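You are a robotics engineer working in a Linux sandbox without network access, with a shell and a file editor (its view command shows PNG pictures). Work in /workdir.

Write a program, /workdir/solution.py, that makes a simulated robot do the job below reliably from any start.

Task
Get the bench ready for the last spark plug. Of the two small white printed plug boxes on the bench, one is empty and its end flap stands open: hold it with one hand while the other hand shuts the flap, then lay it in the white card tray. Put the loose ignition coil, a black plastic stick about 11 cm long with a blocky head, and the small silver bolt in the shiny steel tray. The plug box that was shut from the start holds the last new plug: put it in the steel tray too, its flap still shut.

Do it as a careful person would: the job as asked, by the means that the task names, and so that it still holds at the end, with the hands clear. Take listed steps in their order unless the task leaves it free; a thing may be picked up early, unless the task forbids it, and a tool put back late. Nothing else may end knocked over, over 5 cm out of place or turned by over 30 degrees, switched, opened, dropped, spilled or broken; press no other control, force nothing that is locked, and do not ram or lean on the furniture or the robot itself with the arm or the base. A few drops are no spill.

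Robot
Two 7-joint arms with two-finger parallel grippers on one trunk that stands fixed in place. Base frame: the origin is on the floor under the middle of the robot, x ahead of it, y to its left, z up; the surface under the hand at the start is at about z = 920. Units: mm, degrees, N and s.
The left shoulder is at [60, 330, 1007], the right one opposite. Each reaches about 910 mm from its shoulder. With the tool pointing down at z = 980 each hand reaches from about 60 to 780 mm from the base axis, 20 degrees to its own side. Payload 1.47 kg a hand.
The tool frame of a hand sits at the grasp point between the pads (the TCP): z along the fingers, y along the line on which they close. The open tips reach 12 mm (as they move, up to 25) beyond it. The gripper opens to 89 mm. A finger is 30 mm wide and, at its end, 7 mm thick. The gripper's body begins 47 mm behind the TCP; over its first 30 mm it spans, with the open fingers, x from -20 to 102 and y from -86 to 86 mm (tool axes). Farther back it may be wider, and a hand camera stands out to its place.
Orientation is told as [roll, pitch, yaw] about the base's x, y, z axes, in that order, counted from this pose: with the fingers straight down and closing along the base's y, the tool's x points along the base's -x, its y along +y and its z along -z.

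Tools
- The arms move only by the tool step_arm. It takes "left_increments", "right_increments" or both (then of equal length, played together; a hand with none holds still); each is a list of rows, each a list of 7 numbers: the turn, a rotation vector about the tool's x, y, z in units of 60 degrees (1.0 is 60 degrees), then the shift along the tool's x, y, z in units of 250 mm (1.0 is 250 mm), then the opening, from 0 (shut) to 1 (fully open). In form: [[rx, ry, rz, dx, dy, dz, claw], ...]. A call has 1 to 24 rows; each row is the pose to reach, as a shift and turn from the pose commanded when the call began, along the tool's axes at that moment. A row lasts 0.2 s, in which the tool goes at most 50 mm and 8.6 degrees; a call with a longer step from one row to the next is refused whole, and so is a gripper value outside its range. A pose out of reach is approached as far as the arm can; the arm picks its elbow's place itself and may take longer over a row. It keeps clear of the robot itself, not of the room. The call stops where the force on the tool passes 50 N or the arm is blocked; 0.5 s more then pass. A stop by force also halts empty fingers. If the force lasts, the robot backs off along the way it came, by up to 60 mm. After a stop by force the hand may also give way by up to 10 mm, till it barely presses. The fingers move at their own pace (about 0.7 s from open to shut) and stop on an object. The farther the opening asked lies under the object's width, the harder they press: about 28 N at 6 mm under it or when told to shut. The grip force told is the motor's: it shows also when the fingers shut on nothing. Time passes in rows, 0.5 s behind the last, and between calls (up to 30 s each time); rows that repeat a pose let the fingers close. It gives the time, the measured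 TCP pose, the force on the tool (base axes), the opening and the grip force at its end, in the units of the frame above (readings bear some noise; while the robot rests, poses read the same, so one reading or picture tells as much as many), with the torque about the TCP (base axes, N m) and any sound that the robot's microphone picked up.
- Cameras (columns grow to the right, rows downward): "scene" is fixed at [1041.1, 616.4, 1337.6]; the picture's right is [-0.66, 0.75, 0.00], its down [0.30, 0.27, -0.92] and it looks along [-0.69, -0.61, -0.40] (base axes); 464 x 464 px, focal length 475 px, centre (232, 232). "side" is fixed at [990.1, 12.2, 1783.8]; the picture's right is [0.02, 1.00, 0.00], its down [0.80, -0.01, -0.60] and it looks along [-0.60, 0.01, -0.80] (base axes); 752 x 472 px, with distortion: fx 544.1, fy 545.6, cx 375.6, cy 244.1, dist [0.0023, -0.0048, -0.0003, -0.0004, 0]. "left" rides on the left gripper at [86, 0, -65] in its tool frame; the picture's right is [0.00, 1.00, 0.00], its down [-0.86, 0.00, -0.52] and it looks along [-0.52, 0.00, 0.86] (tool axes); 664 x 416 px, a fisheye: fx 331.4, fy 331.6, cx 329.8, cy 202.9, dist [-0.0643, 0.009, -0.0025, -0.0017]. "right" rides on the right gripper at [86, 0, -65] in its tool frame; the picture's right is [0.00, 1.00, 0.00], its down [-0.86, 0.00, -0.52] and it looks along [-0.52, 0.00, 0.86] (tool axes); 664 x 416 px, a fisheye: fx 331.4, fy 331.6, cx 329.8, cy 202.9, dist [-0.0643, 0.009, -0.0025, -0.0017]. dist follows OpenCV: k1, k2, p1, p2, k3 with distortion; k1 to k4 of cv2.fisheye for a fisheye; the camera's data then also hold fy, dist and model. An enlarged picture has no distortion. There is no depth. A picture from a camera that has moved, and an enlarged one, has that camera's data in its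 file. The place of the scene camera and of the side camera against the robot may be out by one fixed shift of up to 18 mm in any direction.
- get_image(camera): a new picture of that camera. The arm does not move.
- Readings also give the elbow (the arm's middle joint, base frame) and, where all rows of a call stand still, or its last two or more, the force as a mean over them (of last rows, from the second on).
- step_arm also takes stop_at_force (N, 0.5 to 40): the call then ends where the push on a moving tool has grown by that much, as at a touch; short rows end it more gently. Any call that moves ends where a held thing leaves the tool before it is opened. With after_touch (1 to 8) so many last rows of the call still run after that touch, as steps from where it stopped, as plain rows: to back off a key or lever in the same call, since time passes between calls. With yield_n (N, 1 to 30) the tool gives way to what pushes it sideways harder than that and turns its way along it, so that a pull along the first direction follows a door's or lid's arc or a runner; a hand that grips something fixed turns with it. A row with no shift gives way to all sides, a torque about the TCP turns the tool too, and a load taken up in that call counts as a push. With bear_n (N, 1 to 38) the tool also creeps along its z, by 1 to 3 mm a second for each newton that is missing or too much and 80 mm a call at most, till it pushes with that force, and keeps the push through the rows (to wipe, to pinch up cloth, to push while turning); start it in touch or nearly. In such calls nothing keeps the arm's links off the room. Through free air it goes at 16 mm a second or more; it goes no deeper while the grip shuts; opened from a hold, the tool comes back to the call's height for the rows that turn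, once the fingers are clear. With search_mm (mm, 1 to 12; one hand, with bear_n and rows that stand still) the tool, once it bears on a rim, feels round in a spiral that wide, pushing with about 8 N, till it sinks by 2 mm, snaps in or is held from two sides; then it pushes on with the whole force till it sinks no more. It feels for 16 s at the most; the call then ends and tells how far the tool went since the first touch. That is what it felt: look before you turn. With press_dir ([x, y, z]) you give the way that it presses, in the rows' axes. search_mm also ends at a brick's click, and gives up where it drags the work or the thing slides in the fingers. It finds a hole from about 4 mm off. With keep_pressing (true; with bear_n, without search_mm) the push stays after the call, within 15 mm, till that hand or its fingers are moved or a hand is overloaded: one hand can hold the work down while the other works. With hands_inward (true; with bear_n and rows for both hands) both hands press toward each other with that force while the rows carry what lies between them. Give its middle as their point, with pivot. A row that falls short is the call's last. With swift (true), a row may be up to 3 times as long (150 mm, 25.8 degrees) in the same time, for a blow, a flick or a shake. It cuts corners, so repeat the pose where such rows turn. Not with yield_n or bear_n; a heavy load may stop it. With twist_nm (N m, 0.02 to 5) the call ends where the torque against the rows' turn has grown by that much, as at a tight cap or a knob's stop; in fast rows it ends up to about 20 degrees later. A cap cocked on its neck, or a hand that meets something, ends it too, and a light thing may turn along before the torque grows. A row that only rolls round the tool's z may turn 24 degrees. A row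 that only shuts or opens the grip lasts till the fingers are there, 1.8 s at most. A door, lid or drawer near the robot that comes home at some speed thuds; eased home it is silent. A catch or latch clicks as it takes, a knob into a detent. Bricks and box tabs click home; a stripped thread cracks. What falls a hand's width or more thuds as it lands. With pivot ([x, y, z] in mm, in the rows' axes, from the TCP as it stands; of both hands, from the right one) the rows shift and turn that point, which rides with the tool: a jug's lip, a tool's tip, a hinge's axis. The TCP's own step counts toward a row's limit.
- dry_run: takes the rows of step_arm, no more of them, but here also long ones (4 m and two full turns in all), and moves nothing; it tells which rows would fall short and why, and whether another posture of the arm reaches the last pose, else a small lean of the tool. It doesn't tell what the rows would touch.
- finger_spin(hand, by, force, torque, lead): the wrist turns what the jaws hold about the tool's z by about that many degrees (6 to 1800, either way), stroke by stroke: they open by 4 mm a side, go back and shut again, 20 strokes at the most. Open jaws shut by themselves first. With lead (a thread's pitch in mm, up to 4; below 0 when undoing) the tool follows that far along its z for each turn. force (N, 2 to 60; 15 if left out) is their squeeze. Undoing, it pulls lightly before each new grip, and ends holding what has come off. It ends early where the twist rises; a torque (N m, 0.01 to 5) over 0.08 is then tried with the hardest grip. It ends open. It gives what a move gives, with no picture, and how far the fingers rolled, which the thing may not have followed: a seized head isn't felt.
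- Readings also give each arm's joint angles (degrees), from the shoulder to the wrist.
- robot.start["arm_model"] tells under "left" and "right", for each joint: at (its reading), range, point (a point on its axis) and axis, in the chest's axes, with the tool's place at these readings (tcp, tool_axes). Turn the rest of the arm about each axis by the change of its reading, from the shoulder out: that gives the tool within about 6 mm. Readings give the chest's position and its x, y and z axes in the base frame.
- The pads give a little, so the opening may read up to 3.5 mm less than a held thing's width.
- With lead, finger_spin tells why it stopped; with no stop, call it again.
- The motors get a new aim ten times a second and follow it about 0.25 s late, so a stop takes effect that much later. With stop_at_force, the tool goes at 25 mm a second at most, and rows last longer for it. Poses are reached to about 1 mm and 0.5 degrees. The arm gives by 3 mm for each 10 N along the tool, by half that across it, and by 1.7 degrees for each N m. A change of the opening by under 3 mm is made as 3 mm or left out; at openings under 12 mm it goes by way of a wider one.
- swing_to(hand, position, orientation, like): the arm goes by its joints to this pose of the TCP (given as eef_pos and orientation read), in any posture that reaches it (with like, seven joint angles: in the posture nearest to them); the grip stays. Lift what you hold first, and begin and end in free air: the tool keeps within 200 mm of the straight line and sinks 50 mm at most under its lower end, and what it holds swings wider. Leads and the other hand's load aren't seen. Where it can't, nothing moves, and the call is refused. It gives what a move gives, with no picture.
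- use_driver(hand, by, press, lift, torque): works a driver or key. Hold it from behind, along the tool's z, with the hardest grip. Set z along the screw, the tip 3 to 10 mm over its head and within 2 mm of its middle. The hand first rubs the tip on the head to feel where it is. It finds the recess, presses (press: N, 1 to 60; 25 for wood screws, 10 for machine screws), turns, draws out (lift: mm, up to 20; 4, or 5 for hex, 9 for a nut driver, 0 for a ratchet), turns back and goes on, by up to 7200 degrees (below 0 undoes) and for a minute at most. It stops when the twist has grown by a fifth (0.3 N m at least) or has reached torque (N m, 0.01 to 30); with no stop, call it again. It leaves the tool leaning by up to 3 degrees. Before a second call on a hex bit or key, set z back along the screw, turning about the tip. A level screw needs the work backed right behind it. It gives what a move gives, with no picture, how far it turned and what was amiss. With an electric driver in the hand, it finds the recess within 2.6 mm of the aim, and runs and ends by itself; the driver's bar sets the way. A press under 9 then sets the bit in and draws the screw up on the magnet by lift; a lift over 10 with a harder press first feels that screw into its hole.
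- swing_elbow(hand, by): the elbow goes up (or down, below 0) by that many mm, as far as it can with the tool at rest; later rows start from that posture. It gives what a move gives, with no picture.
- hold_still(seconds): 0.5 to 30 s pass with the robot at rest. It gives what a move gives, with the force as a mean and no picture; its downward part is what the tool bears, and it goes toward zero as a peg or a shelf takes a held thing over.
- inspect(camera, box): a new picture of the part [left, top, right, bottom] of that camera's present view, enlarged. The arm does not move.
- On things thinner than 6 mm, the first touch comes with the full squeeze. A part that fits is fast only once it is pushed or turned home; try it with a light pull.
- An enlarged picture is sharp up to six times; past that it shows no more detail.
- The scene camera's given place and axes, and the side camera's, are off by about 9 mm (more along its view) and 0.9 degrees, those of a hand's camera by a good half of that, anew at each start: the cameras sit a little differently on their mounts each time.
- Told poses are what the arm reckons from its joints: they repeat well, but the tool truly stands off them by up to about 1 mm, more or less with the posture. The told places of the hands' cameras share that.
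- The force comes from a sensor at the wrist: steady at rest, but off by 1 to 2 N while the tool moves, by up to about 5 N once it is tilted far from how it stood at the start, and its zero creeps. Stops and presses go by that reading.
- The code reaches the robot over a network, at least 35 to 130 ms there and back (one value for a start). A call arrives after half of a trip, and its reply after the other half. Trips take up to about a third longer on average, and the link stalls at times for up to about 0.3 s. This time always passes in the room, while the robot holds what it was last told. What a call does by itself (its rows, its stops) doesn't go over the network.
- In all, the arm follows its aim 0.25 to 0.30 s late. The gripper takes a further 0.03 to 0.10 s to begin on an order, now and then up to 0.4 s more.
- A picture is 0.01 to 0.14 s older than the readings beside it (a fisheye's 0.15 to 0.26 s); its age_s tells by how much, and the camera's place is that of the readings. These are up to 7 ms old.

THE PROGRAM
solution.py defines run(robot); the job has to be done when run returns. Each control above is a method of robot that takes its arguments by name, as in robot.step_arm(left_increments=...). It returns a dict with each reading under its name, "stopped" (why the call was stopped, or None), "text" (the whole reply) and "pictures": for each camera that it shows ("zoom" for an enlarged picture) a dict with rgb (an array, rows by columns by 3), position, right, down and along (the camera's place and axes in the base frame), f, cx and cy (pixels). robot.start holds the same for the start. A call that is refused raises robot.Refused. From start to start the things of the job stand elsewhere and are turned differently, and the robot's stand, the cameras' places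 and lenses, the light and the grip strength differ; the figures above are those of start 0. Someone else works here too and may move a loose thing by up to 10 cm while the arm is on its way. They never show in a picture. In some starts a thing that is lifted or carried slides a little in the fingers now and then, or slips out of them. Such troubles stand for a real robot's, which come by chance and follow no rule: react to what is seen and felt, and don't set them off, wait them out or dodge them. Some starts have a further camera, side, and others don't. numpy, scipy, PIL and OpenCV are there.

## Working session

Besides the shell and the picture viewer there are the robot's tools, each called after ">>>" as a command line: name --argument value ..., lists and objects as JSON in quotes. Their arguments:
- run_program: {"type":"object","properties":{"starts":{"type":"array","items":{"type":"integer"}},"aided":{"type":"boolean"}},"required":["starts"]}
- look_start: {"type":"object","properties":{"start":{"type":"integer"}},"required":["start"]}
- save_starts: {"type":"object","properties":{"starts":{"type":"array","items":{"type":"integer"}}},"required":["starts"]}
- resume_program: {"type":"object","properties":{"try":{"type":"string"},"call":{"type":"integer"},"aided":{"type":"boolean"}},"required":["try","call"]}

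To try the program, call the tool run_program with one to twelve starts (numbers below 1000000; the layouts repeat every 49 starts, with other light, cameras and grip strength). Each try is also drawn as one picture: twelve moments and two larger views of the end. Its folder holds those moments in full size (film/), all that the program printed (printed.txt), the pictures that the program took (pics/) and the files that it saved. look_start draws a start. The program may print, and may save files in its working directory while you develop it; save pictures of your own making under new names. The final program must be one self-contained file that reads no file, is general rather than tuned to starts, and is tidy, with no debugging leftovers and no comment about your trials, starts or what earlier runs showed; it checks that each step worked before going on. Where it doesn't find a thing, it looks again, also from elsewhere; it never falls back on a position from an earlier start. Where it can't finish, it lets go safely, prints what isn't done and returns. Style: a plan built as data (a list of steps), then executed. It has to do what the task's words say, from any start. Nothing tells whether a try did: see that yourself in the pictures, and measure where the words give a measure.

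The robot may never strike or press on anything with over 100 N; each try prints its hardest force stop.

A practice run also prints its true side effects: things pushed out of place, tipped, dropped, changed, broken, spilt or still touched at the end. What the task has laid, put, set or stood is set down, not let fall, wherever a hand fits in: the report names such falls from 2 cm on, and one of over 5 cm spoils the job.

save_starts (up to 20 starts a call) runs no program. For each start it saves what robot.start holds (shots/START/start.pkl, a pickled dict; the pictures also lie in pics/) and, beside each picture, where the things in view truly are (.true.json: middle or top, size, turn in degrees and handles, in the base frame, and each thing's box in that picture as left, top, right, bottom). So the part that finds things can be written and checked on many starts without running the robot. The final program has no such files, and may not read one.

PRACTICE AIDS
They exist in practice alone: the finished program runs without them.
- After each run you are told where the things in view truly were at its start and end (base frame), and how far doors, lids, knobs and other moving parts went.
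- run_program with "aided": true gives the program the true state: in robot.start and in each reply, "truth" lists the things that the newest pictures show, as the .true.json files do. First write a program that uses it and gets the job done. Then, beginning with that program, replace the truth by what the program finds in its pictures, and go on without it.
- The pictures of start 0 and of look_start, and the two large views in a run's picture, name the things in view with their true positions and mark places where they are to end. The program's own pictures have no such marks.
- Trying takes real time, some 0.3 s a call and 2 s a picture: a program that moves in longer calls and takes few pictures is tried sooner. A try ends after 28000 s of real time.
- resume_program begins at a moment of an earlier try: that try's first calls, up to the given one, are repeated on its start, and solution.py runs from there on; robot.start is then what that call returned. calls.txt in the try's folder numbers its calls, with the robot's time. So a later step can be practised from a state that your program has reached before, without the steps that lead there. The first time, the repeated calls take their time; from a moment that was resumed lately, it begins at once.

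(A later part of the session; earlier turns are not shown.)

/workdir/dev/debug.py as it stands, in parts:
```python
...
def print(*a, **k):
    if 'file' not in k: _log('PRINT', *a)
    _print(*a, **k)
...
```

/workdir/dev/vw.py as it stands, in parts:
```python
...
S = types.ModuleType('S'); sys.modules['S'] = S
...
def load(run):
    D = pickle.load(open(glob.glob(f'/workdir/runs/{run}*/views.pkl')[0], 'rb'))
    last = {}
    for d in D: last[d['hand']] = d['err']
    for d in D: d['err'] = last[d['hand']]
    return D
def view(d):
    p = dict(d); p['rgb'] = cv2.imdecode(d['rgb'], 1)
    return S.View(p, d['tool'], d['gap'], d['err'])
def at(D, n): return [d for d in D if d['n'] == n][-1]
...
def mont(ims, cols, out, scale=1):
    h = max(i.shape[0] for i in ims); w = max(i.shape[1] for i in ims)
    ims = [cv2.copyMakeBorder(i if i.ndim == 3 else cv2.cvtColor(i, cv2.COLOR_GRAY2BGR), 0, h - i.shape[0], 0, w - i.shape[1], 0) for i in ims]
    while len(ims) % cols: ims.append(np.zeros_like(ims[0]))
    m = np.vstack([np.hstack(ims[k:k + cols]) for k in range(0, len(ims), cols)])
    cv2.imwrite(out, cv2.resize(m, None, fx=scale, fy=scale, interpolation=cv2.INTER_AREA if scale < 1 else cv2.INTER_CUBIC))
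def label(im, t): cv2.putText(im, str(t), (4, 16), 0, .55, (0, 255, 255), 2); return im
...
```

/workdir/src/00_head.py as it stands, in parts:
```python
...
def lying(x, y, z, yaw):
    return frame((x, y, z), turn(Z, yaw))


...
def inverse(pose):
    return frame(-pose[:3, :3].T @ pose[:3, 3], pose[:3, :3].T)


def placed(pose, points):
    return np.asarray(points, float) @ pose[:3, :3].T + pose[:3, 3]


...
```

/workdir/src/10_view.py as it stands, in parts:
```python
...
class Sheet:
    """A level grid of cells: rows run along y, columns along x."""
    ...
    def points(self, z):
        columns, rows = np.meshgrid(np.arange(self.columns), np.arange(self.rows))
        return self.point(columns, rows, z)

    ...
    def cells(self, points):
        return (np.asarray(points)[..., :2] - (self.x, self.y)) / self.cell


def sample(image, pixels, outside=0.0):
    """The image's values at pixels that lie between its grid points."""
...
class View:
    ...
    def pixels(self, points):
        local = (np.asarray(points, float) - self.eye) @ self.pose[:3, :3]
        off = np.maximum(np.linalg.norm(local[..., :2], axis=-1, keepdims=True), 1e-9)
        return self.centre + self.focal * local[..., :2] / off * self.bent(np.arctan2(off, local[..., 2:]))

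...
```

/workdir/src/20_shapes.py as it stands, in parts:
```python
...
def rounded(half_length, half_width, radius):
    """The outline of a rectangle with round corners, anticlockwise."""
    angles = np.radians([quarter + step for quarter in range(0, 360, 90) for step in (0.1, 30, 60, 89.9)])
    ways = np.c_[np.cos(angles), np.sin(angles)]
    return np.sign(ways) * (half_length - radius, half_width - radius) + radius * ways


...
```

View /tmp/m.png

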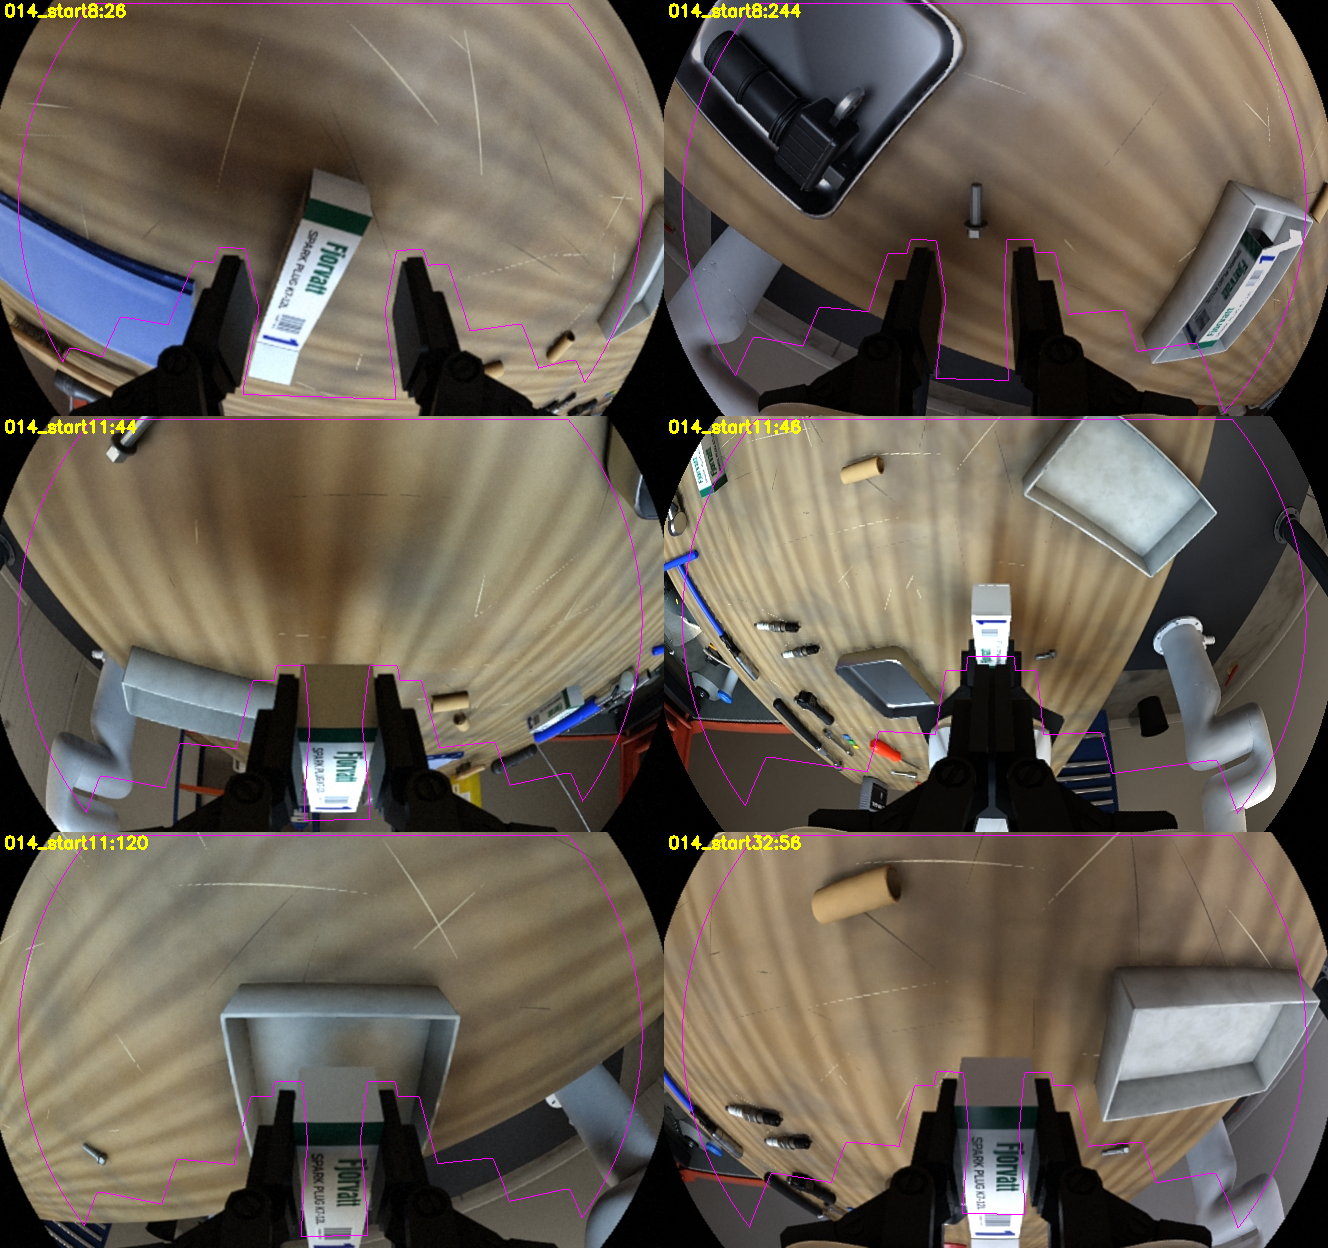

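```bash
cd /workdir; dev/L 014_start8 165 240 | grep -v grasp | cut -c1-170; echo; dev/L 014_start22 150 215 | cut -c1-170
```

```text
[168 329.3] spot empty box True M0.74* e0.69 m0.77 in0.88 ar0.20 seen0.87 (485.1,-338.5,932.5 h-1) true [485, -338, 932] y-1.0 t0 [0.74, -0.08] 0.4s
[171 332.9] spot empty box True M0.74* e0.66 m0.95 in0.81 ar0.14 seen1.00 (485.4,-338.6,932.5 h-1) true [485, -338, 932] y-1.0 t0 [0.75, 0.28] 0.5s
[174 336.2] spot empty box True M0.74* e0.67 m0.89 in0.84 ar0.17 seen1.00 (484.5,-338.5,932.5 h-1) true [485, -338, 932] y-1.0 t0 [0.74, 0.07] 0.5s
[177 341.4] spot empty box True M0.76* e0.71 m0.76 in0.88 ar0.20 seen0.86 (484.5,-338.8,932.5 h-1) true [485, -338, 932] y-1.0 t0 [0.76, -0.16] 0.5s
[180 344.8] spot empty box True M0.75* e0.67 m0.91 in0.85 ar0.18 seen1.00 (484.9,-338.8,932.5 h-1) true [485, -338, 932] y-1.0 t0 [0.75, 0.09] 0.5s
[186 357] fit held M0.23  e0.54 m0.02 in0.35 ar0.00 seen0.31 (405.3,-31.2,977.4 h26 pitch8 roll0) from (403.7,-32,977.8 h26)
[186 357] spot card tray True M0.40* e0.64 m0.00 in0.68 ar0.27 seen0.65 (409,-29.4,920.0 h26) true [410, -28, 935] y26.0 t0 [0.38, 0.22] 0.3s
[186 357] set_down empty box tool (420.9,-25.4,950.4 h26) thing (402.9,-34.1,936.0 h26)
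[193 367.5] spot card tray True M0.55* e0.65 m0.00 in0.99 ar0.34 seen1.00 (410.3,-28.2,920.0 h26) true [410, -28, 935] y26.0 t0 [] 0.2s
[193 367.5] fit in tray M0.54* e0.45 m0.49 in0.93 ar0.00 seen1.00 (403,-35,936.0 h26) from (403.5,-34.1,936.0 h26)
[193 367.5] ===== put the coil in the steel tray
[197 373.8] spot coil True M0.87* e0.72 m0.75 in0.97 ar0.05 seen1.00 (747.5,339.1,932.0 h99) true [757, 339, 932] y-82.0 t89 [0.87, 0.22] 0.5s
[200 377] spot coil True M0.77* e0.69 m0.76 in0.96 ar0.16 seen1.00 (747.5,339.3,932.0 h100) true [757, 339, 932] y-82.0 t89 [0.77, 0.48] 0.5s
[203 382.4] spot coil True M0.77* e0.71 m0.79 in0.79 ar0.06 seen1.00 (745.9,340,932.0 h96) true [757, 339, 932] y-82.0 t89 [0.76, 0.2] 0.5s
[206 387.1] spot coil True M0.72* e0.75 m0.68 in0.85 ar0.20 seen1.00 (747.2,340.5,932.0 h99) true [757, 339, 932] y-82.0 t89 [0.72, 0.23] 0.5s
[209 397.2] PRINT Trying to put the coil in the steel tray: the coil is not between the fingers.
[213 403.2] spot coil True M0.81* e0.69 m0.95 in0.99 ar0.19 seen1.00 (740.4,363.6,932.0 h123) true [750, 367, 932] y-58.0 t89 [0.81, 0.44] 0.5s
[218 411.2] spot coil True M0.79* e0.78 m0.72 in0.78 ar0.11 seen1.00 (741.4,362.8,932.0 h123) true [750, 367, 932] y-58.0 t89 [0.79, 0.2] 0.5s
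[221 415.9] spot coil True M0.78* e0.74 m0.79 in0.94 ar0.23 seen1.00 (740.2,364.6,932.0 h123) true [750, 367, 932] y-58.0 t89 [0.77, 0.23] 0.5s
[224 420.4] spot coil True M0.74* e0.75 m0.70 in0.89 ar0.22 seen1.00 (740,364.5,932.0 h123) true [750, 367, 932] y-58.0 t89 [0.75, 0.24] 0.5s
[230 433.5] fit held M0.87* e0.67 m0.92 in0.93 ar0.00 seen0.49 (358.7,278,982.1 h79 pitch4 roll-0) from (358.2,275.5,977.6 h79)
[230 433.5] spot steel tray True M0.74* e0.84 m0.00 in0.93 ar0.28 seen0.57 (382.9,280.8,920.0 h80) true [383, 278, 932] y-100.0 t0 [] 0.2s
[230 433.5] set_down coil tool (357.5,274.6,948.0 h-100 pitch14 roll-0) thing (356.7,270.4,935.5 h80)
[238 444] spot steel tray True M0.65* e0.67 m0.00 in1.00 ar0.08 seen1.00 (381.7,278.9,920.0 h80) true [382, 278, 932] y-100.0 t0 [0.65] 0.2s
[238 444] fit in tray M0.48  e0.62 m0.79 in0.33 ar0.00 seen1.00 (342.3,264.7,935.5 h78) from (356.2,270.4,935.5 h80)
[238 444] PRINT The coil is not seen in the steel tray.
[238 444] ===== put the bolt in the steel tray

[151 238.8] identify bolt (405.8,154.3,924.5 h33) true [405, 154, 925] y-90.0 t81 [0.52, 0.43, 0.43, 0.34, 0.29] 1.3s
[151 238.8] grasp bolt left along -4 flip 0 lean 0 roll 0 skew 0 open 28 crowd 0.0 onward 0.7 0.2s
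[155 246.6] spot bolt True M0.71* e0.71 m0.00 in1.00 ar0.00 seen1.00 (405.3,153.2,924.5 h34) true [405, 154, 925] y-90.0 t81 [0.71] 0.4s
[155 246.6] grasp bolt left along -4 flip 0 lean 0 roll 0 skew 0 open 21 crowd 0.0 onward 0.7 0.4s
[158 249.7] spot bolt True M0.73* e0.76 m0.00 in0.94 ar0.00 seen1.00 (404.4,152.7,924.5 h35) true [405, 154, 925] y-90.0 t81 [0.71, 0.08] 0.4s
[158 249.7] grasp bolt left along -4 flip 0 lean 0 roll 0 skew 40 open 57 crowd 0.0 onward 0.7 0.7s
[161 253.8] spot bolt True M0.74* e0.80 m0.00 in0.89 ar0.01 seen1.00 (405.1,152.6,924.5 h35) true [405, 154, 925] y-90.0 t81 [0.74, 0.34] 0.5s
[161 253.8] grasp bolt left along -4 flip 0 lean 0 roll 0 skew 40 open 57 crowd 0.7 onward 0.7 0.6s
[167 266.9] spot steel tray True M0.80* e0.83 m0.00 in1.00 ar0.13 seen0.61 (493.3,325.7,920.0 h96) true [494, 326, 932] y96.0 t0 [0.8] 0.2s
[167 266.9] set_down bolt tool (524.7,281,950.4 h7) thing (528.6,281.5,928.0 h7)
[174 276.9] spot steel tray True M0.77* e0.77 m0.00 in1.00 ar0.00 seen1.00 (493.7,325.8,920.0 h96) true [494, 326, 932] y96.0 t0 [0.76] 0.3s
[174 276.9] fit in tray M0.60* e0.60 m0.00 in1.00 ar0.00 seen1.00 (530.8,280.3,928.0 h-2) from (528.9,281.6,928.0 h6)
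[174 276.9] ===== put the full box in the steel tray
[174 276.9] grasp full box left along -10 flip 0 lean 30 roll 16 skew 0 open 41 crowd 0.0 onward 2.7 1.0s
[177 282] spot full box True M0.82* e0.63 m0.88 in0.93 ar0.00 seen1.00 (748.4,-150.1,932.5 h-90) true [750, -150, 932] y-90.0 t0 [0.82, -0.15] 0.4s
[177 282] grasp full box left along 0 flip 0 lean 30 roll 16 skew 0 open 41 crowd 0.0 onward 2.5 0.8s
[180 285.7] spot full box True M0.82* e0.70 m0.90 in0.86 ar0.07 seen1.00 (748.2,-150.4,932.5 h-90) true [750, -150, 932] y-90.0 t0 [0.82, 0.05] 0.4s
[180 285.7] grasp full box left along -10 flip 0 lean 30 roll 16 skew 0 open 41 crowd 0.0 onward 2.7 0.8s
[183 288.9] spot full box True M0.86* e0.69 m0.90 in0.89 ar0.02 seen1.00 (748,-150.4,932.5 h-90) true [750, -150, 932] y-90.0 t0 [0.85, -0.16] 0.4s
[183 288.9] grasp full box left along 0 flip 0 lean 30 roll 16 skew 0 open 41 crowd 0.0 onward 2.5 0.5s
[186 292] spot full box True M0.83* e0.69 m0.92 in0.85 ar0.06 seen1.00 (748.1,-150.3,932.5 h-90) true [750, -150, 932] y-90.0 t0 [0.83, -0] 0.4s
[186 292] grasp full box left along 0 flip 0 lean 30 roll 16 skew 0 open 41 crowd 0.0 onward 2.5 0.6s
[189 298.4] PRINT Trying to put the full box in the steel tray: the fingers hold something wider than the full box.
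[190 300.3] grasp full box right along 20 flip 180 lean 30 roll 0 skew 0 open 34 crowd 16.3 onward 4.8 1.8s
[194 308.8] spot full box True M0.74* e0.63 m0.62 in0.99 ar0.10 seen1.00 (751.1,-152.2,932.5 h-89) true [749, -150, 932] y-89.0 t0 [0.74, -0.18] 0.4s
[194 308.8] grasp full box right along 20 flip 180 lean 30 roll 8 skew 0 open 41 crowd 0.0 onward 4.7 0.7s
[197 313.1] spot full box True M0.85* e0.68 m0.89 in0.92 ar0.04 seen1.00 (750.5,-152.3,932.5 h-89) true [749, -150, 932] y-89.0 t0 [0.85, 0.03] 0.4s
[197 313.1] grasp full box right along 20 flip 180 lean 30 roll 8 skew 0 open 41 crowd 0.0 onward 4.7 0.6s
[203 326.9] fit held M0.54* e0.41 m0.85 in0.83 ar0.00 seen0.66 (513.7,322.8,980.0 h-84 pitch4 roll-0) from (513.8,321.4,979.1 h-84)
[203 326.9] spot steel tray True M0.61* e0.68 m0.00 in1.00 ar0.37 seen0.67 (496.8,322.8,920.0 h97) true [494, 326, 932] y96.0 t0 [0.61] 0.2s
[206 329.2] fit held M0.47* e0.35 m0.77 in0.85 ar0.00 seen0.66 (504.2,313.7,976.1 h-83 pitch2 roll-0) from (504.2,313.6,976.5 h-83)
[206 329.2] spot steel tray True M0.56* e0.64 m0.00 in1.00 ar0.40 seen0.72 (496,322.6,920.0 h96) true [494, 326, 932] y96.0 t0 [0.56] 0.2s
[206 329.2] set_down full box tool (500.7,305.6,953.6 h96 pitch35 roll-0) thing (497.2,341,936.0 h-84)
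[214 340.6] spot steel tray True M0.63* e0.66 m0.00 in0.99 ar0.16 seen1.00 (496.2,325.6,920.0 h96) true [494, 326, 932] y96.0 t0 [] 0.2s
[214 340.6] fit in tray M0.36  e0.26 m0.54 in0.94 ar0.00 seen1.00 (493,340.7,936.0 h-88) from (496.9,341.5,936.0 h-84)
[214 340.6] PRINT The full box is not seen in the steel tray.
[214 340.6] ===== take the hands clear
[215 343.2] PRINT Not done: put the coil in the steel tray.
```

```bash
cd /workdir; dev/L 014_start4 60 135 | cut -c1-170;  dev/L 014_start4 175 200 | cut -c1-170
```

```text
[ 61 112.7] spot coil True M0.84* e0.70 m0.67 in0.94 ar0.00 seen1.00 (897.9,288,932.0 h99) true [907, 289, 932] y-82.0 t89 [0.84, -0.11] 0.5s
[ 61 112.7] grasp coil left along 3 flip 180 lean 30 roll -16 skew 40 open 69 crowd 0.0 onward 1.3 0.6s
[ 64 116.5] spot coil True M0.83* e0.70 m0.72 in0.94 ar0.04 seen1.00 (897.1,288.2,932.0 h99) true [907, 289, 932] y-82.0 t89 [0.83] 0.4s
[ 64 116.5] grasp coil left along 3 flip 180 lean 20 roll -24 skew 20 open 49 crowd 34.8 onward 1.2 0.7s
[ 67 120.9] spot coil True M0.86* e0.70 m0.76 in0.97 ar0.01 seen1.00 (897.2,289.5,932.0 h99) true [907, 289, 932] y-82.0 t89 [0.86] 0.5s
[ 67 120.9] grasp coil left along 3 flip 180 lean 20 roll -24 skew 20 open 49 crowd 35.9 onward 1.2 0.8s
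[ 73 135.5] fit held M0.76* e0.65 m0.52 in0.96 ar0.00 seen0.51 (552.1,205.2,978.4 h171 pitch1 roll0) from (550.1,205.5,976.6 h171)
[ 73 135.5] spot steel tray True M0.78* e0.83 m0.00 in0.98 ar0.20 seen0.59 (549.3,228.3,920.0 h172) true [553, 229, 932] y-9.0 t0 [] 0.2s
[ 73 135.5] set_down coil tool (546,204.5,958.9 h-8 pitch21 roll-0) thing (560.6,202.4,935.5 h172)
[ 76 140.6] PRINT Trying to put the coil in the steel tray: the coil met something on its way down.
[ 79 142.6] fit held M0.92* e0.76 m0.73 in0.94 ar0.00 seen0.55 (544.7,204.3,982.7 h172 pitch-9 roll0) from (545.3,204.2,977.0 h172)
[ 79 142.6] spot steel tray True M0.78* e0.82 m0.00 in1.00 ar0.20 seen0.62 (549.4,228.3,920.0 h171) true [553, 229, 932] y-9.0 t0 [] 0.2s
[ 82 145.1] fit held M0.89* e0.77 m0.59 in0.94 ar0.00 seen0.55 (551,204.7,976.9 h171) from (551.6,204.6,977.5 h171)
[ 82 145.1] spot steel tray True M0.81* e0.85 m0.00 in1.00 ar0.20 seen0.59 (549.3,228.4,920.0 h172) true [553, 229, 932] y-9.0 t0 [] 0.2s
[ 82 145.1] set_down coil tool (549.8,204.1,955.6 h-8 pitch13 roll-0) thing (560.6,202.6,935.5 h172)
[ 84 149.2] PRINT Trying to put the coil in the steel tray: the coil met something on its way down.
[ 87 151.2] fit held M0.82* e0.70 m0.62 in0.94 ar0.00 seen0.55 (551.6,203.9,979.6 h172 pitch-5 roll-0) from (550.9,204,977.6 h172)
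[ 87 151.2] spot steel tray True M0.81* e0.85 m0.00 in1.00 ar0.20 seen0.61 (549.3,228.5,920.0 h172) true [553, 229, 932] y-9.0 t0 [] 0.2s
[ 87 151.2] set_down coil tool (550.8,204,954.5 h-8 pitch9 roll0) thing (560.9,202.6,935.5 h172)
[ 90 156.1] PRINT Trying to put the coil in the steel tray: the coil met something on its way down.
[ 93 158.1] fit held M0.74* e0.60 m0.74 in0.92 ar0.00 seen0.52 (555.9,203.5,982.8 h172 pitch-8 roll-0) from (554.9,203.7,976.8 h172)
[ 93 158.1] spot steel tray True M0.74* e0.84 m0.00 in0.89 ar0.21 seen0.61 (549.5,228.4,920.0 h172) true [553, 229, 932] y-9.0 t0 [] 0.2s
[ 96 160.6] fit held M0.66* e0.54 m0.58 in0.95 ar0.00 seen0.62 (562.7,201.7,971.6 h172 pitch8 roll0) from (560,202.1,977.5 h172)
[ 96 160.6] spot steel tray True M0.80* e0.84 m0.00 in1.00 ar0.21 seen0.59 (552.1,227.9,920.0 h172) true [553, 229, 932] y-9.0 t0 [] 0.2s
[ 99 163.1] fit held M0.79* e0.67 m0.61 in0.93 ar0.00 seen0.53 (554,203.8,976.9 h172 pitch-3 roll0) from (558.3,203.2,976.6 h172)
[ 99 163.1] spot steel tray True M0.78* e0.81 m0.00 in1.00 ar0.19 seen0.62 (551.5,228.5,920.0 h172) true [553, 229, 932] y-9.0 t0 [] 0.2s
[ 99 163.1] set_down coil tool (553.6,204,954.3 h-8 pitch5 roll0) thing (562.9,202.7,935.5 h172)
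[102 167.9] PRINT Trying to put the coil in the steel tray: the coil met something on its way down.
[105 171.1] fit held M0.66* e0.62 m0.21 in0.97 ar0.00 seen0.56 (597.7,106.7,972.1 h180 pitch3 roll0) from (599.3,106.8,977.6 h180)
[105 171.1] set_down coil tool (594.3,107.1,955.8 h-0 pitch8 roll-0) thing (603.3,107.1,932.0 h-180)
[107 174] PRINT Trying to let go: the coil is not between the fingers.
[107 174] ===== put the bolt in the steel tray
[108 175.2] grasp bolt left along -4 flip 0 lean 0 roll 0 skew 0 open 28 crowd 0.0 onward 1.0 0.2s
[112 179.5] spot bolt True M0.72* e0.73 m0.00 in1.00 ar0.00 seen1.00 (506.1,103.2,924.5 h34) true [505, 103, 925] y-90.0 t81 [0.72, 0.11] 0.4s
[112 179.5] grasp bolt left along -4 flip 0 lean 0 roll 0 skew 0 open 28 crowd 0.0 onward 1.0 0.2s
[115 182.7] spot bolt True M0.65* e0.71 m0.00 in0.90 ar0.00 seen1.00 (506.7,103.5,924.5 h33) true [505, 103, 925] y-90.0 t81 [0.65, -0.25] 0.3s
[115 182.7] grasp bolt left along -4 flip 0 lean 0 roll 0 skew 0 open 28 crowd 0.0 onward 1.0 0.0s
[121 192.8] spot steel tray True M0.76* e0.80 m0.00 in1.00 ar0.18 seen0.48 (552.1,229.2,920.0 h171) true [553, 229, 932] y-9.0 t0 [0.76] 0.2s
[121 192.8] set_down bolt tool (599.9,248.8,950.4 h-9) thing (603.9,248.1,928.0 h-9)
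[128 203.6] spot steel tray True M0.72* e0.75 m0.00 in1.00 ar0.13 seen1.00 (553.3,229,920.0 h171) true [553, 229, 932] y-9.0 t0 [0.72] 0.2s
[128 203.6] fit in tray M0.73* e0.73 m0.00 in1.00 ar0.00 seen1.00 (603.6,248,928.0 h-10) from (603.8,248,928.0 h-10)
[128 203.6] ===== put the full box in the steel tray
[128 203.6] grasp full box right along 0 flip 180 lean 30 roll 16 skew -20 open 54 crowd 0.0 onward 5.5 1.1s
[132 210.4] spot full box True M0.87* e0.72 m0.79 in0.93 ar0.02 seen1.00 (849.6,-200.1,932.5 h-90) true [850, -200, 932] y-90.0 t0 [0.87, -0.14] 0.4s
[132 210.4] grasp full box right along 0 flip 180 lean 30 roll 16 skew -20 open 54 crowd 0.0 onward 5.5 0.9s
[135 215] spot full box True M0.88* e0.73 m0.82 in0.92 ar0.03 seen1.00 (849.7,-200.3,932.5 h-90) true [850, -200, 932] y-90.0 t0 [0.88, -0.17] 0.4s
[135 215] grasp full box right along 0 flip 180 lean 30 roll 16 skew -20 open 54 crowd 0.0 onward 5.5 0.8s
[175 272.5] fit held M1.01* e0.89 m0.96 in0.75 ar0.00 seen0.45 (454,119.6,977.8 h180 pitch12 roll0) from (455.6,119.6,977.5 h180)
[178 276.2] fit held M0.93* e0.82 m0.82 in0.81 ar0.00 seen0.45 (434.9,83.3,976.9 h-150 pitch-2 roll0) from (434.7,83.2,977.3 h-150)
[181 279.6] fit held M0.91* e0.80 m0.86 in0.79 ar0.00 seen0.45 (447.8,-34.1,977.3 h-150 pitch3 roll-0) from (448.2,-33.9,977.2 h-150)
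[184 282.5] fit held M0.93* e0.83 m0.82 in0.79 ar0.00 seen0.45 (421.4,-72.5,977.8 h-150 pitch-2 roll-0) from (421.4,-72.5,977.4 h-150)
[184 282.5] set_down full box tool (446,-57.6,959.5 h30 pitch45 roll0) thing (463.3,-47.6,932.5 h-150)
[193 297] spot full box True M0.95* e0.77 m0.80 in0.94 ar0.00 seen1.00 (463.5,-48.5,932.5 h-150) true [464, -48, 932] y-150.0 t0 [0.94] 0.4s
[193 297] ===== take the hands clear
[194 300.4] PRINT Not done: put the coil in the steel tray; put the full box in the steel tray.awk: warning: command line argument `/workdir/runs/014_start4' is a directory: skipped
awk: warning: command line argument `/workdir/runs/014_start4' is a directory: skipped
```

```bash
cd /workdir; sed -i 's|runs/$1\*)|runs/$1)|' dev/L; sed -i "s|runs/{run}\*/views|runs/{run}/views|" dev/vw.py; dev/L 014_start8 203 210 a| cut -c1-190; echo; dev/L 014_start22 186 190 a | cut -c1-190; echo; dev/L 014_start46 135 152 a | cut -c1-190
```

```text
[203 382.4] spot coil True M0.77* e0.71 m0.79 in0.79 ar0.06 seen1.00 (745.9,340,932.0 h96) true [757, 339, 932] y-82.0 t89 [0.76, 0.2] 0.5s
[203 382.4] grasp coil left along 3 flip 180 lean 10 roll 0 skew 20 open 49 crowd 58.0 onward 2.1 1.5s
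[204 386]    step_ l 4 [741.5, 353.3, 989.6] q [-7, 44, 2, 51, 8, 81, -70] gap 48.8 0.0 F [0.4, 0.3, 0.8]  
[206 387.1] spot coil True M0.72* e0.75 m0.68 in0.85 ar0.20 seen1.00 (747.2,340.5,932.0 h99) true [757, 339, 932] y-82.0 t89 [0.72, 0.23] 0.5s
[206 387.1] grasp coil left along 3 flip 180 lean 10 roll 0 skew 20 open 49 crowd 49.8 onward 2.1 1.8s
[207 392.4]    step_ l 11 [745.7, 345.4, 946.9] q [-5, 44, 2, 58, 8, 74, -67] gap 48.8 0.1 F [0.2, 0, 0.8]  
[208 395.5]    step_ l 10 [745.3, 346.8, 949.3] q [-5, 43, 2, 59, 8, 74, -67] gap 21.6 27.6 F [0.2, 0.3, 0.5]  
[209 397.2]    step_ l 4 [740.7, 353.4, 995.1] q [-6, 43, 2, 52, 8, 81, -67] gap 11.2 0.0 F [0.2, 0.3, 0.3] STOP stopped in row 4 (left hand): the held thing left the tool; the commanded pos
[209 397.2] PRINT Trying to put the coil in the steel tray: the coil is not between the fingers.
[210 398.4]    step_ l 3 [722.1, 364.3, 1069.4] q [-8, 34, 2, 56, 8, 81, -68] gap 13.9 0.1 F [0.5, 0.3, 0.2]  
[210 398.4] grasp coil left along 3 flip 180 lean 0 roll -8 skew 0 open 37 crowd 53.7 onward 2.0 1.8s

[186 292] spot full box True M0.83* e0.69 m0.92 in0.85 ar0.06 seen1.00 (748.1,-150.3,932.5 h-90) true [750, -150, 932] y-90.0 t0 [0.83, -0] 0.4s
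[186 292] grasp full box left along 0 flip 0 lean 30 roll 16 skew 0 open 41 crowd 0.0 onward 2.5 0.6s
[187 296.1]    step_ l 13 [737.1, -129.9, 963] q [28, 69, 6, 21, 15, 62, -69] gap 40.8 0.0 F [0.2, 1, 0.4]  
[188 297.4]    step_ l 7 [736.9, -131.2, 962.5] q [28, 68, 6, 23, 15, 61, -69] gap 34.8 0.0 F [0.2, 0.8, 0.2]  
[189 298.4]    step_ l 1 [736.9, -131.2, 962.4] q [28, 68, 6, 23, 15, 61, -69] gap 40.8 0.1 F [0.1, 0.8, 0.1]  
[189 298.4] PRINT Trying to put the full box in the steel tray: the fingers hold something wider than the full box.
[190 300.3]    step_ l 6 [705.9, -65.9, 1070.7] q [22, 41, 7, 54, 18, 59, -73] gap 40.8 0.1 F [0.2, 0.6, 0.3]  
[190 300.3] grasp full box right along 20 flip 180 lean 30 roll 0 skew 0 open 34 crowd 16.3 onward 4.8 1.8s

[135 215] spot full box True M0.88* e0.73 m0.82 in0.92 ar0.03 seen1.00 (849.7,-200.3,932.5 h-90) true [850, -200, 932] y-90.0 t0 [0.88, -0.17] 0.4s
[135 215] grasp full box right along 0 flip 180 lean 30 roll 16 skew -20 open 54 crowd 0.0 onward 5.5 0.8s
[136 220.5]    step_ r 13 [838, -211.5, 955.9] q [2, 51, 4, 54, 24, 51, -83] gap 54.0 0.1 F [-0.5, 0.3, -0.5]  
[137 224.2]    step_ r 11 [838.8, -211.7, 959.9] q [2, 52, 4, 53, 24, 52, -82] gap 24.8 15.9 F [-2.5, -0.7, 5.3]  
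[138 225.8]    step_ r 5 [818.2, -231.3, 998.6] q [0, 44, 4, 59, 24, 54, -83] gap 24.8 16.6 F [-0.5, 0.4, -1.3]  
[139 230.5]    step_ r 19 [498.4, 240.1, 1000.8] q [74, 46, -26, 55, -10, 69, 68] gap 24.8 16.5 F [-0.4, -0.2, -1]  
[141 231.6] fit held M0.46* e0.48 m0.57 in0.67 ar0.00 seen0.51 (513.6,237.4,972.7 h172 pitch-4 roll0) from (511.9,237.7,977.6 h172)
[141 231.6] spot steel tray True M0.77* e0.81 m0.00 in1.00 ar0.18 seen0.79 (549.7,228.6,920.0 h171) true [553, 229, 932] y-9.0 t0 [0.77] 0.2s
[141 231.6] set_down full box tool (519,236.2,965.6 h-9 pitch26 roll-0) thing (532.2,234.3,936.0 h171)
[142 233]    step_ r 1 [498.8, 238.5, 1007] q [70, 48, -24, 49, -6, 74, 66] gap 24.8 16.5 F [0.1, -0.3, -1.2]  
[143 235.6]    step_ r 20 [514.5, 237.4, 980.5] q [69, 50, -23, 50, -6, 70, 65] gap 24.4 15.7 F [0.2, -0.4, -1.2] STOP stopped in row 10 (right hand): the force on the tool changed by as muc
[144 236.8]    step_ r 3 [498.3, 238.9, 1007.2] q [70, 49, -24, 47, -6, 75, 66] gap 24.4 15.7 F [0.3, -0.3, -1.2]  
[144 236.8] PRINT Trying to put the full box in the steel tray: the full box met something on its way down.
[145 237.9]    step_ r 1 [499.5, 239.2, 1006.6] q [70, 48, -23, 48, -6, 74, 66] gap 24.4 16.0 F [0.2, -0.3, -1.1]  
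[147 239] fit held M0.64* e0.58 m0.80 in0.72 ar0.00 seen0.45 (512,237.5,978.0 h171 pitch12 roll-0) from (512.5,237.4,977.4 h171)
[147 239] spot steel tray True M0.77* e0.81 m0.00 in1.00 ar0.19 seen0.79 (550,228.5,920.0 h171) true [553, 229, 932] y-9.0 t0 [0.77] 0.2s
[148 241.3]    step_ r 2 [481.6, 243, 1003.6] q [81, 42, -30, 65, -18, 62, 76] gap 24.4 16.4 F [0, -0.4, -1.1]  
[150 242.3] fit held M0.44* e0.43 m0.60 in0.72 ar0.00 seen0.54 (501,240.1,976.7 h172 pitch-9 roll-0) from (500.2,240.2,978.0 h172)
[150 242.3] spot steel tray True M0.75* e0.78 m0.00 in1.00 ar0.17 seen0.80 (550,228.5,920.0 h172) true [553, 229, 932] y-9.0 t0 [0.76] 0.2s
[151 244]    step_ r 2 [495.1, 239.4, 1006.1] q [72, 47, -24, 52, -8, 72, 68] gap 24.4 16.8 F [0, -0.4, -0.8]  
```

```bash
cd /workdir; grep -n '^ *18[789]' runs/014_start22/calls.txt | cut -c1-600; python3 - <<'E'
import sys; sys.path.insert(0,'dev')
from vw import *
D=load('014_start46')
d=at(D,147)
for k in ('number 3 plug box','ignition coil','coil bolt'): print(d['truth'][k])
E
```

```text
187:187 296.1 s step_arm
188:188 297.4 s step_arm
189:189 298.4 s step_arm
{'name': 'number 3 plug box', 'centre': [513.0, 238.0, 980.0], 'size': [100.0, 25.0, 25.0], 'yaw': 171.0, 'tilt': 7, 'foot_top_z': [962.0, 999.0]}
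{'name': 'ignition coil', 'centre': [596.0, 77.0, 932.0], 'size': [25.0, 48.0, 105.0], 'yaw': 17.0, 'tilt': 89, 'foot_top_z': [918.0, 946.0]}
{'name': 'coil bolt', 'centre': [603.0, 248.0, 929.0], 'size': [12.0, 12.0, 27.0], 'yaw': -133.0, 'tilt': 81, 'foot_top_z': [920.0, 938.0]}
```

```bash
cd /workdir; cat > dev/held.py <<'E'
import sys; sys.path.insert(0,'dev')
from vw import *
TN = {'empty box': 'number 1 plug box', 'full box': 'number 3 plug box', 'coil': 'ignition coil', 'bolt': 'coil bolt'}
for run in sys.argv[1:]:
    D=load(run)
    for d in D:
        if d['load']:
            t=d['truth'].get(TN[d['load']]); p=d['tool']@d['held']
            c=p[:3,3]
            print(run,d['n'],d['load'],'est',c.round(0),'pitch %.0f'%np.degrees(np.arcsin(p[2,0])),'true',t['centre'],'tilt',t['tilt'],t['foot_top_z'],'in tool',S.placed(S.inverse(d['tool']),t['centre']).round(0),'est',d['held'][:3,3].round(0), 'lean %.0f'%np.degrees(np.arcsin(d['tool'][2,0])))
E
python3 dev/held.py 014_start46 014_start4 014_start22 | sed 's/\.0//g; s/014_start//; s/\. / /g;s/\.\]/]/g; s/  */ /g'
```

```text
46 32 empty box est [469 -35 991] pitch 15 true [470, -34, 988] tilt 11 [966, 1009] in tool [-28 -1 17] est [-28 0 14] lean -15
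46 36 empty box est [469 -35 991] pitch 15 true [470, -34, 988] tilt 11 [966, 1009] in tool [-28 -1 18] est [-28 0 14] lean -15
46 42 empty box est [469 -35 991] pitch 15 true [470, -34, 988] tilt 11 [966, 1009] in tool [-29 -1 18] est [-28 0 14] lean -15
46 48 empty box est [ 475 -156 977] pitch -0 true [475, -157, 974] tilt 5 [957, 991] in tool [-28 1 18] est [-28 0 14] lean 0
46 73 coil est [550 206 977] pitch -0 true [555, 213, 970] tilt 92 [947, 992] in tool [ 4 -8 36] est [ 3 0 28] lean 20
46 79 coil est [545 204 977] pitch 0 true [549, 213, 970] tilt 87 [946, 993] in tool [ 5 -9 35] est [ 5 0 27] lean 21
46 82 coil est [552 205 978] pitch -0 true [554, 213, 965] tilt 95 [939, 990] in tool [ 5 -9 34] est [ 7 0 22] lean 13
46 87 coil est [551 204 978] pitch -0 true [554, 213, 967] tilt 88 [944, 990] in tool [ 5 -9 33] est [ 6 0 22] lean 13
46 93 coil est [555 204 977] pitch 0 true [557, 213, 966] tilt 87 [943, 989] in tool [ 7 -9 31] est [ 7 0 20] lean 8
46 96 coil est [560 202 977] pitch -0 true [559, 211, 961] tilt 95 [936, 986] in tool [ 7 -9 31] est [ 9 0 15] lean 1
46 99 coil est [558 203 977] pitch 0 true [556, 212, 965] tilt 88 [942, 988] in tool [ 7 -8 31] est [12 0 20] lean 8
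46 105 coil est [599 107 978] pitch 0 true [600, 116, 967] tilt 87 [944, 990] in tool [ 8 -9 30] est [ 8 0 20] lean 5
46 121 bolt est [603 248 969] pitch 0 true [603, 248, 970] tilt 81 [961, 979] in tool [ 4 0 21] est [ 4 0 22] lean 0
46 141 full box est [512 238 978] pitch -0 true [514, 238, 975] tilt 1 [962, 989] in tool [ 0 -1 31] est [ 0 0 27] lean 30
46 147 full box est [512 237 977] pitch -0 true [513, 238, 980] tilt 7 [962, 999] in tool [ 1 -1 30] est [-1 0 32] lean 26
46 150 full box est [500 240 978] pitch -0 true [501, 240, 980] tilt 5 [963, 997] in tool [ 1 0 31] est [-1 0 32] lean 38
46 153 full box est [510 237 977] pitch 0 true [510, 237, 980] tilt 4 [964, 997] in tool [ 0 0 30] est [-1 0 33] lean 28
46 156 full box est [502 239 978] pitch 0 true [501, 239, 985] tilt 4 [968, 1001] in tool [ 0 0 30] est [-3 0 36] lean 37
46 159 full box est [507 238 978] pitch -0 true [508, 238, 979] tilt 3 [964, 994] in tool [-0 -0 32] est [-2 0 33] lean 31
46 165 full box est [506 239 977] pitch -0 true [506, 239, 983] tilt 1 [970, 996] in tool [-1 -0 32] est [-4 0 37] lean 35
46 170 full box est [505 238 978] pitch -0 true [505, 239, 983] tilt 3 [967, 998] in tool [-1 -1 32] est [-3 0 36] lean 35
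46 175 full box est [456 120 978] pitch -0 true [455, 120, 978] tilt 11 [957, 1000] in tool [-4 -0 34] est [-4 0 35] lean 35
46 178 full box est [435 83 977] pitch -0 true [435, 83, 978] tilt 1 [964, 992] in tool [-4 0 33] est [-5 0 34] lean 47
46 181 full box est [448 -34 977] pitch 0 true [448, -34, 978] tilt 0 [965, 991] in tool [-5 0 33] est [-5 0 34] lean 45
46 184 full box est [421 -73 977] pitch 0 true [422, -73, 978] tilt 2 [964, 993] in tool [-5 1 33] est [-5 0 34] lean 47
4 40 empty box est [470 -35 991] pitch 15 true [470, -36, 992] tilt 15 [966, 1017] in tool [-20 0 13] est [-20 0 14] lean -15
4 44 empty box est [470 -35 991] pitch 15 true [470, -36, 992] tilt 15 [966, 1017] in tool [-19 0 13] est [-20 0 14] lean -15
4 50 empty box est [470 -35 991] pitch 15 true [470, -36, 992] tilt 16 [966, 1017] in tool [-20 0 13] est [-20 0 14] lean -15
4 56 empty box est [386 -25 977] pitch -0 true [387, -25, 978] tilt 0 [966, 991] in tool [-19 -0 14] est [-20 0 14] lean 0
4 77 coil est [587 284 977] pitch 0 true [597, 285, 976] tilt 89 [959, 993] in tool [ 6 -10 18] est [ 3 -0 17] lean -0
4 83 coil est [588 285 980] pitch -0 true [598, 286, 972] tilt 89 [955, 989] in tool [ 6 -10 18] est [ 3 0 10] lean -0
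4 86 coil est [603 293 983] pitch 0 true [611, 299, 972] tilt 90 [956, 988] in tool [ 6 -10 18] est [8 0 7] lean -1
4 89 coil est [583 296 980] pitch 0 true [596, 289, 977] tilt 74 [947, 1007] in tool [ 6 -10 18] est [-4 -0 12] lean 15
4 92 coil est [585 284 982] pitch -0 true [594, 288, 972] tilt 89 [956, 989] in tool [ 5 -10 19] est [6 0 9] lean -0
4 95 coil est [604 293 982] pitch 0 true [612, 297, 972] tilt 90 [956, 988] in tool [ 6 -9 18] est [6 0 8] lean -1
4 98 coil est [598 306 986] pitch 0 true [611, 297, 977] tilt 75 [948, 1006] in tool [ 6 -9 18] est [-4 0 6] lean 14
4 101 coil est [598 305 985] pitch -0 true [611, 297, 976] tilt 74 [947, 1006] in tool [ 5 -9 18] est [-4 0 6] lean 14
4 106 coil est [599 305 986] pitch -0 true [612, 297, 974] tilt 83 [950, 997] in tool [ 5 -10 21] est [-4 0 6] lean 14
4 111 coil est [491 250 985] pitch 0 true [506, 244, 973] tilt 84 [950, 996] in tool [ 5 -10 21] est [-4 0 6] lean 14
4 114 coil est [468 249 980] pitch -0 true [476, 255, 977] tilt 72 [944, 1010] in tool [ 5 -9 21] est [ 2 0 16] lean 26
4 117 coil est [438 265 977] pitch 0 true [448, 270, 982] tilt 65 [943, 1020] in tool [ 6 -9 21] est [-3 0 22] lean 33
4 120 coil est [405 287 977] pitch 0 true [415, 292, 984] tilt 68 [948, 1021] in tool [ 4 -9 22] est [-4 0 24] lean 30
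4 123 coil est [369 300 977] pitch 0 true [379, 305, 982] tilt 66 [944, 1019] in tool [ 5 -9 21] est [-2 0 22] lean 32
4 126 coil est [337 310 977] pitch -0 true [348, 315, 988] tilt 69 [953, 1023] in tool [ 5 -9 22] est [-6 0 28] lean 28
4 175 bolt est [648 271 970] pitch 0 true [650, 271, 970] tilt 82 [961, 979] in tool [ 5 1 22] est [ 4 0 22] lean 0
4 195 full box est [611 351 976] pitch 0 true [611, 351, 976] tilt 0 [963, 989] in tool [-0 -0 25] est [ 0 -0 24] lean 30
4 201 full box est [611 354 977] pitch -0 true [611, 354, 978] tilt 3 [963, 993] in tool [-0 -0 24] est [ 0 -0 24] lean 30
4 206 full box est [611 353 977] pitch 0 true [611, 353, 978] tilt 3 [963, 993] in tool [ 0 -0 24] est [ 0 -0 24] lean 30
4 211 full box est [611 353 978] pitch -0 true [611, 353, 978] tilt 3 [963, 994] in tool [ 0 0 24] est [ 0 -0 24] lean 30
4 216 full box est [556 474 978] pitch 0 true [556, 475, 978] tilt 4 [963, 994] in tool [-0 -0 24] est [ 0 -0 24] lean 30
4 219 full box est [530 512 978] pitch -0 true [530, 512, 979] tilt 3 [964, 993] in tool [ 0 0 23] est [ 0 -0 24] lean 31
4 222 full box est [508 524 977] pitch 0 true [508, 525, 977] tilt 2 [963, 991] in tool [-0 -0 23] est [ 0 -0 24] lean 32
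4 225 full box est [487 520 977] pitch 0 true [487, 521, 980] tilt 6 [962, 997] in tool [ 0 -0 23] est [-0 -0 26] lean 28
4 228 full box est [462 521 978] pitch -0 true [462, 522, 980] tilt 6 [963, 997] in tool [-0 0 24] est [-0 -0 26] lean 28
4 231 full box est [439 522 978] pitch 0 true [439, 523, 979] tilt 4 [964, 995] in tool [-0 -0 24] est [ 0 -0 25] lean 30
22 32 empty box est [470 -34 990] pitch 15 true [469, -34, 990] tilt 15 [965, 1015] in tool [-20 1 15] est [-20 0 14] lean -15
22 36 empty box est [470 -34 990] pitch 15 true [469, -34, 990] tilt 15 [965, 1015] in tool [-20 1 15] est [-20 0 14] lean -15
22 42 empty box est [470 -35 990] pitch 15 true [469, -35, 990] tilt 15 [965, 1015] in tool [-20 1 15] est [-20 0 14] lean -15
22 48 empty box est [398 65 977] pitch -0 true [398, 65, 977] tilt 0 [964, 990] in tool [-20 0 15] est [-20 0 14] lean 0
22 107 coil est [472 301 976] pitch -0 true [482, 301, 974] tilt 89 [955, 994] in tool [ 4 -9 24] est [ 3 -0 22] lean -10
22 113 coil est [472 303 977] pitch -0 true [481, 305, 968] tilt 87 [947, 990] in tool [ 4 -10 23] est [ 4 0 14] lean -8
22 118 coil est [472 303 978] pitch 0 true [481, 307, 968] tilt 87 [947, 989] in tool [ 4 -9 23] est [ 6 0 13] lean -8
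22 124 coil est [397 232 978] pitch 0 true [404, 240, 968] tilt 86 [947, 990] in tool [ 6 -10 23] est [ 7 -0 13] lean -8
22 167 bolt est [527 284 970] pitch -0 true [529, 283, 970] tilt 81 [961, 979] in tool [ 6 1 22] est [ 4 0 22] lean -0
22 203 full box est [514 321 979] pitch -0 true [512, 323, 979] tilt 1 [966, 992] in tool [19 -2 36] est [17 -0 34] lean 30
22 206 full box est [504 314 977] pitch 0 true [503, 314, 976] tilt 4 [960, 992] in tool [19 -1 35] est [19 0 35] lean 34
```

```bash
cd /workdir; cat > /tmp/a.py <<'E'
import sys; sys.path.insert(0,'dev')
from vw import *
ims=[]
for run,n in (('014_start46',128),('014_start46',141),('014_start22',174),('014_start32',89)):
    D=load(run); d=at(D,n); v=view(d); t=d['truth']['steel parts tray']
    T=S.lying(*t['centre'][:2],920,t['yaw'])
    sh=S.Sheet(-90,-70,721,561,.25)
    im=S.sample(v.rgb,v.pixels(S.placed(T,sh.points(24.5))))[...,::-1].astype(np.uint8).copy()
    im=(255*(im/255.)**.6).astype(np.uint8)
    for o,c in ((S.rounded(75,55,16),(0,0,255)),(S.rounded(70,50,11),(0,255,0))):
        for a,b in zip(o,np.roll(o,-1,0)):
            for p in np.linspace(a,b,int(np.linalg.norm(b-a)/5)+1,endpoint=False): cv2.circle(im,sh.cells(p).round().astype(int).tolist(),1,c,-1)
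    e=S.placed(S.inverse(T),v.eye); ims.append(label(im,f'{run}:{n} eye {e.round(0)}'))
mont(ims,2,'/tmp/m.png')
E
python3 /tmp/a.py
```

```text
(no output)
```

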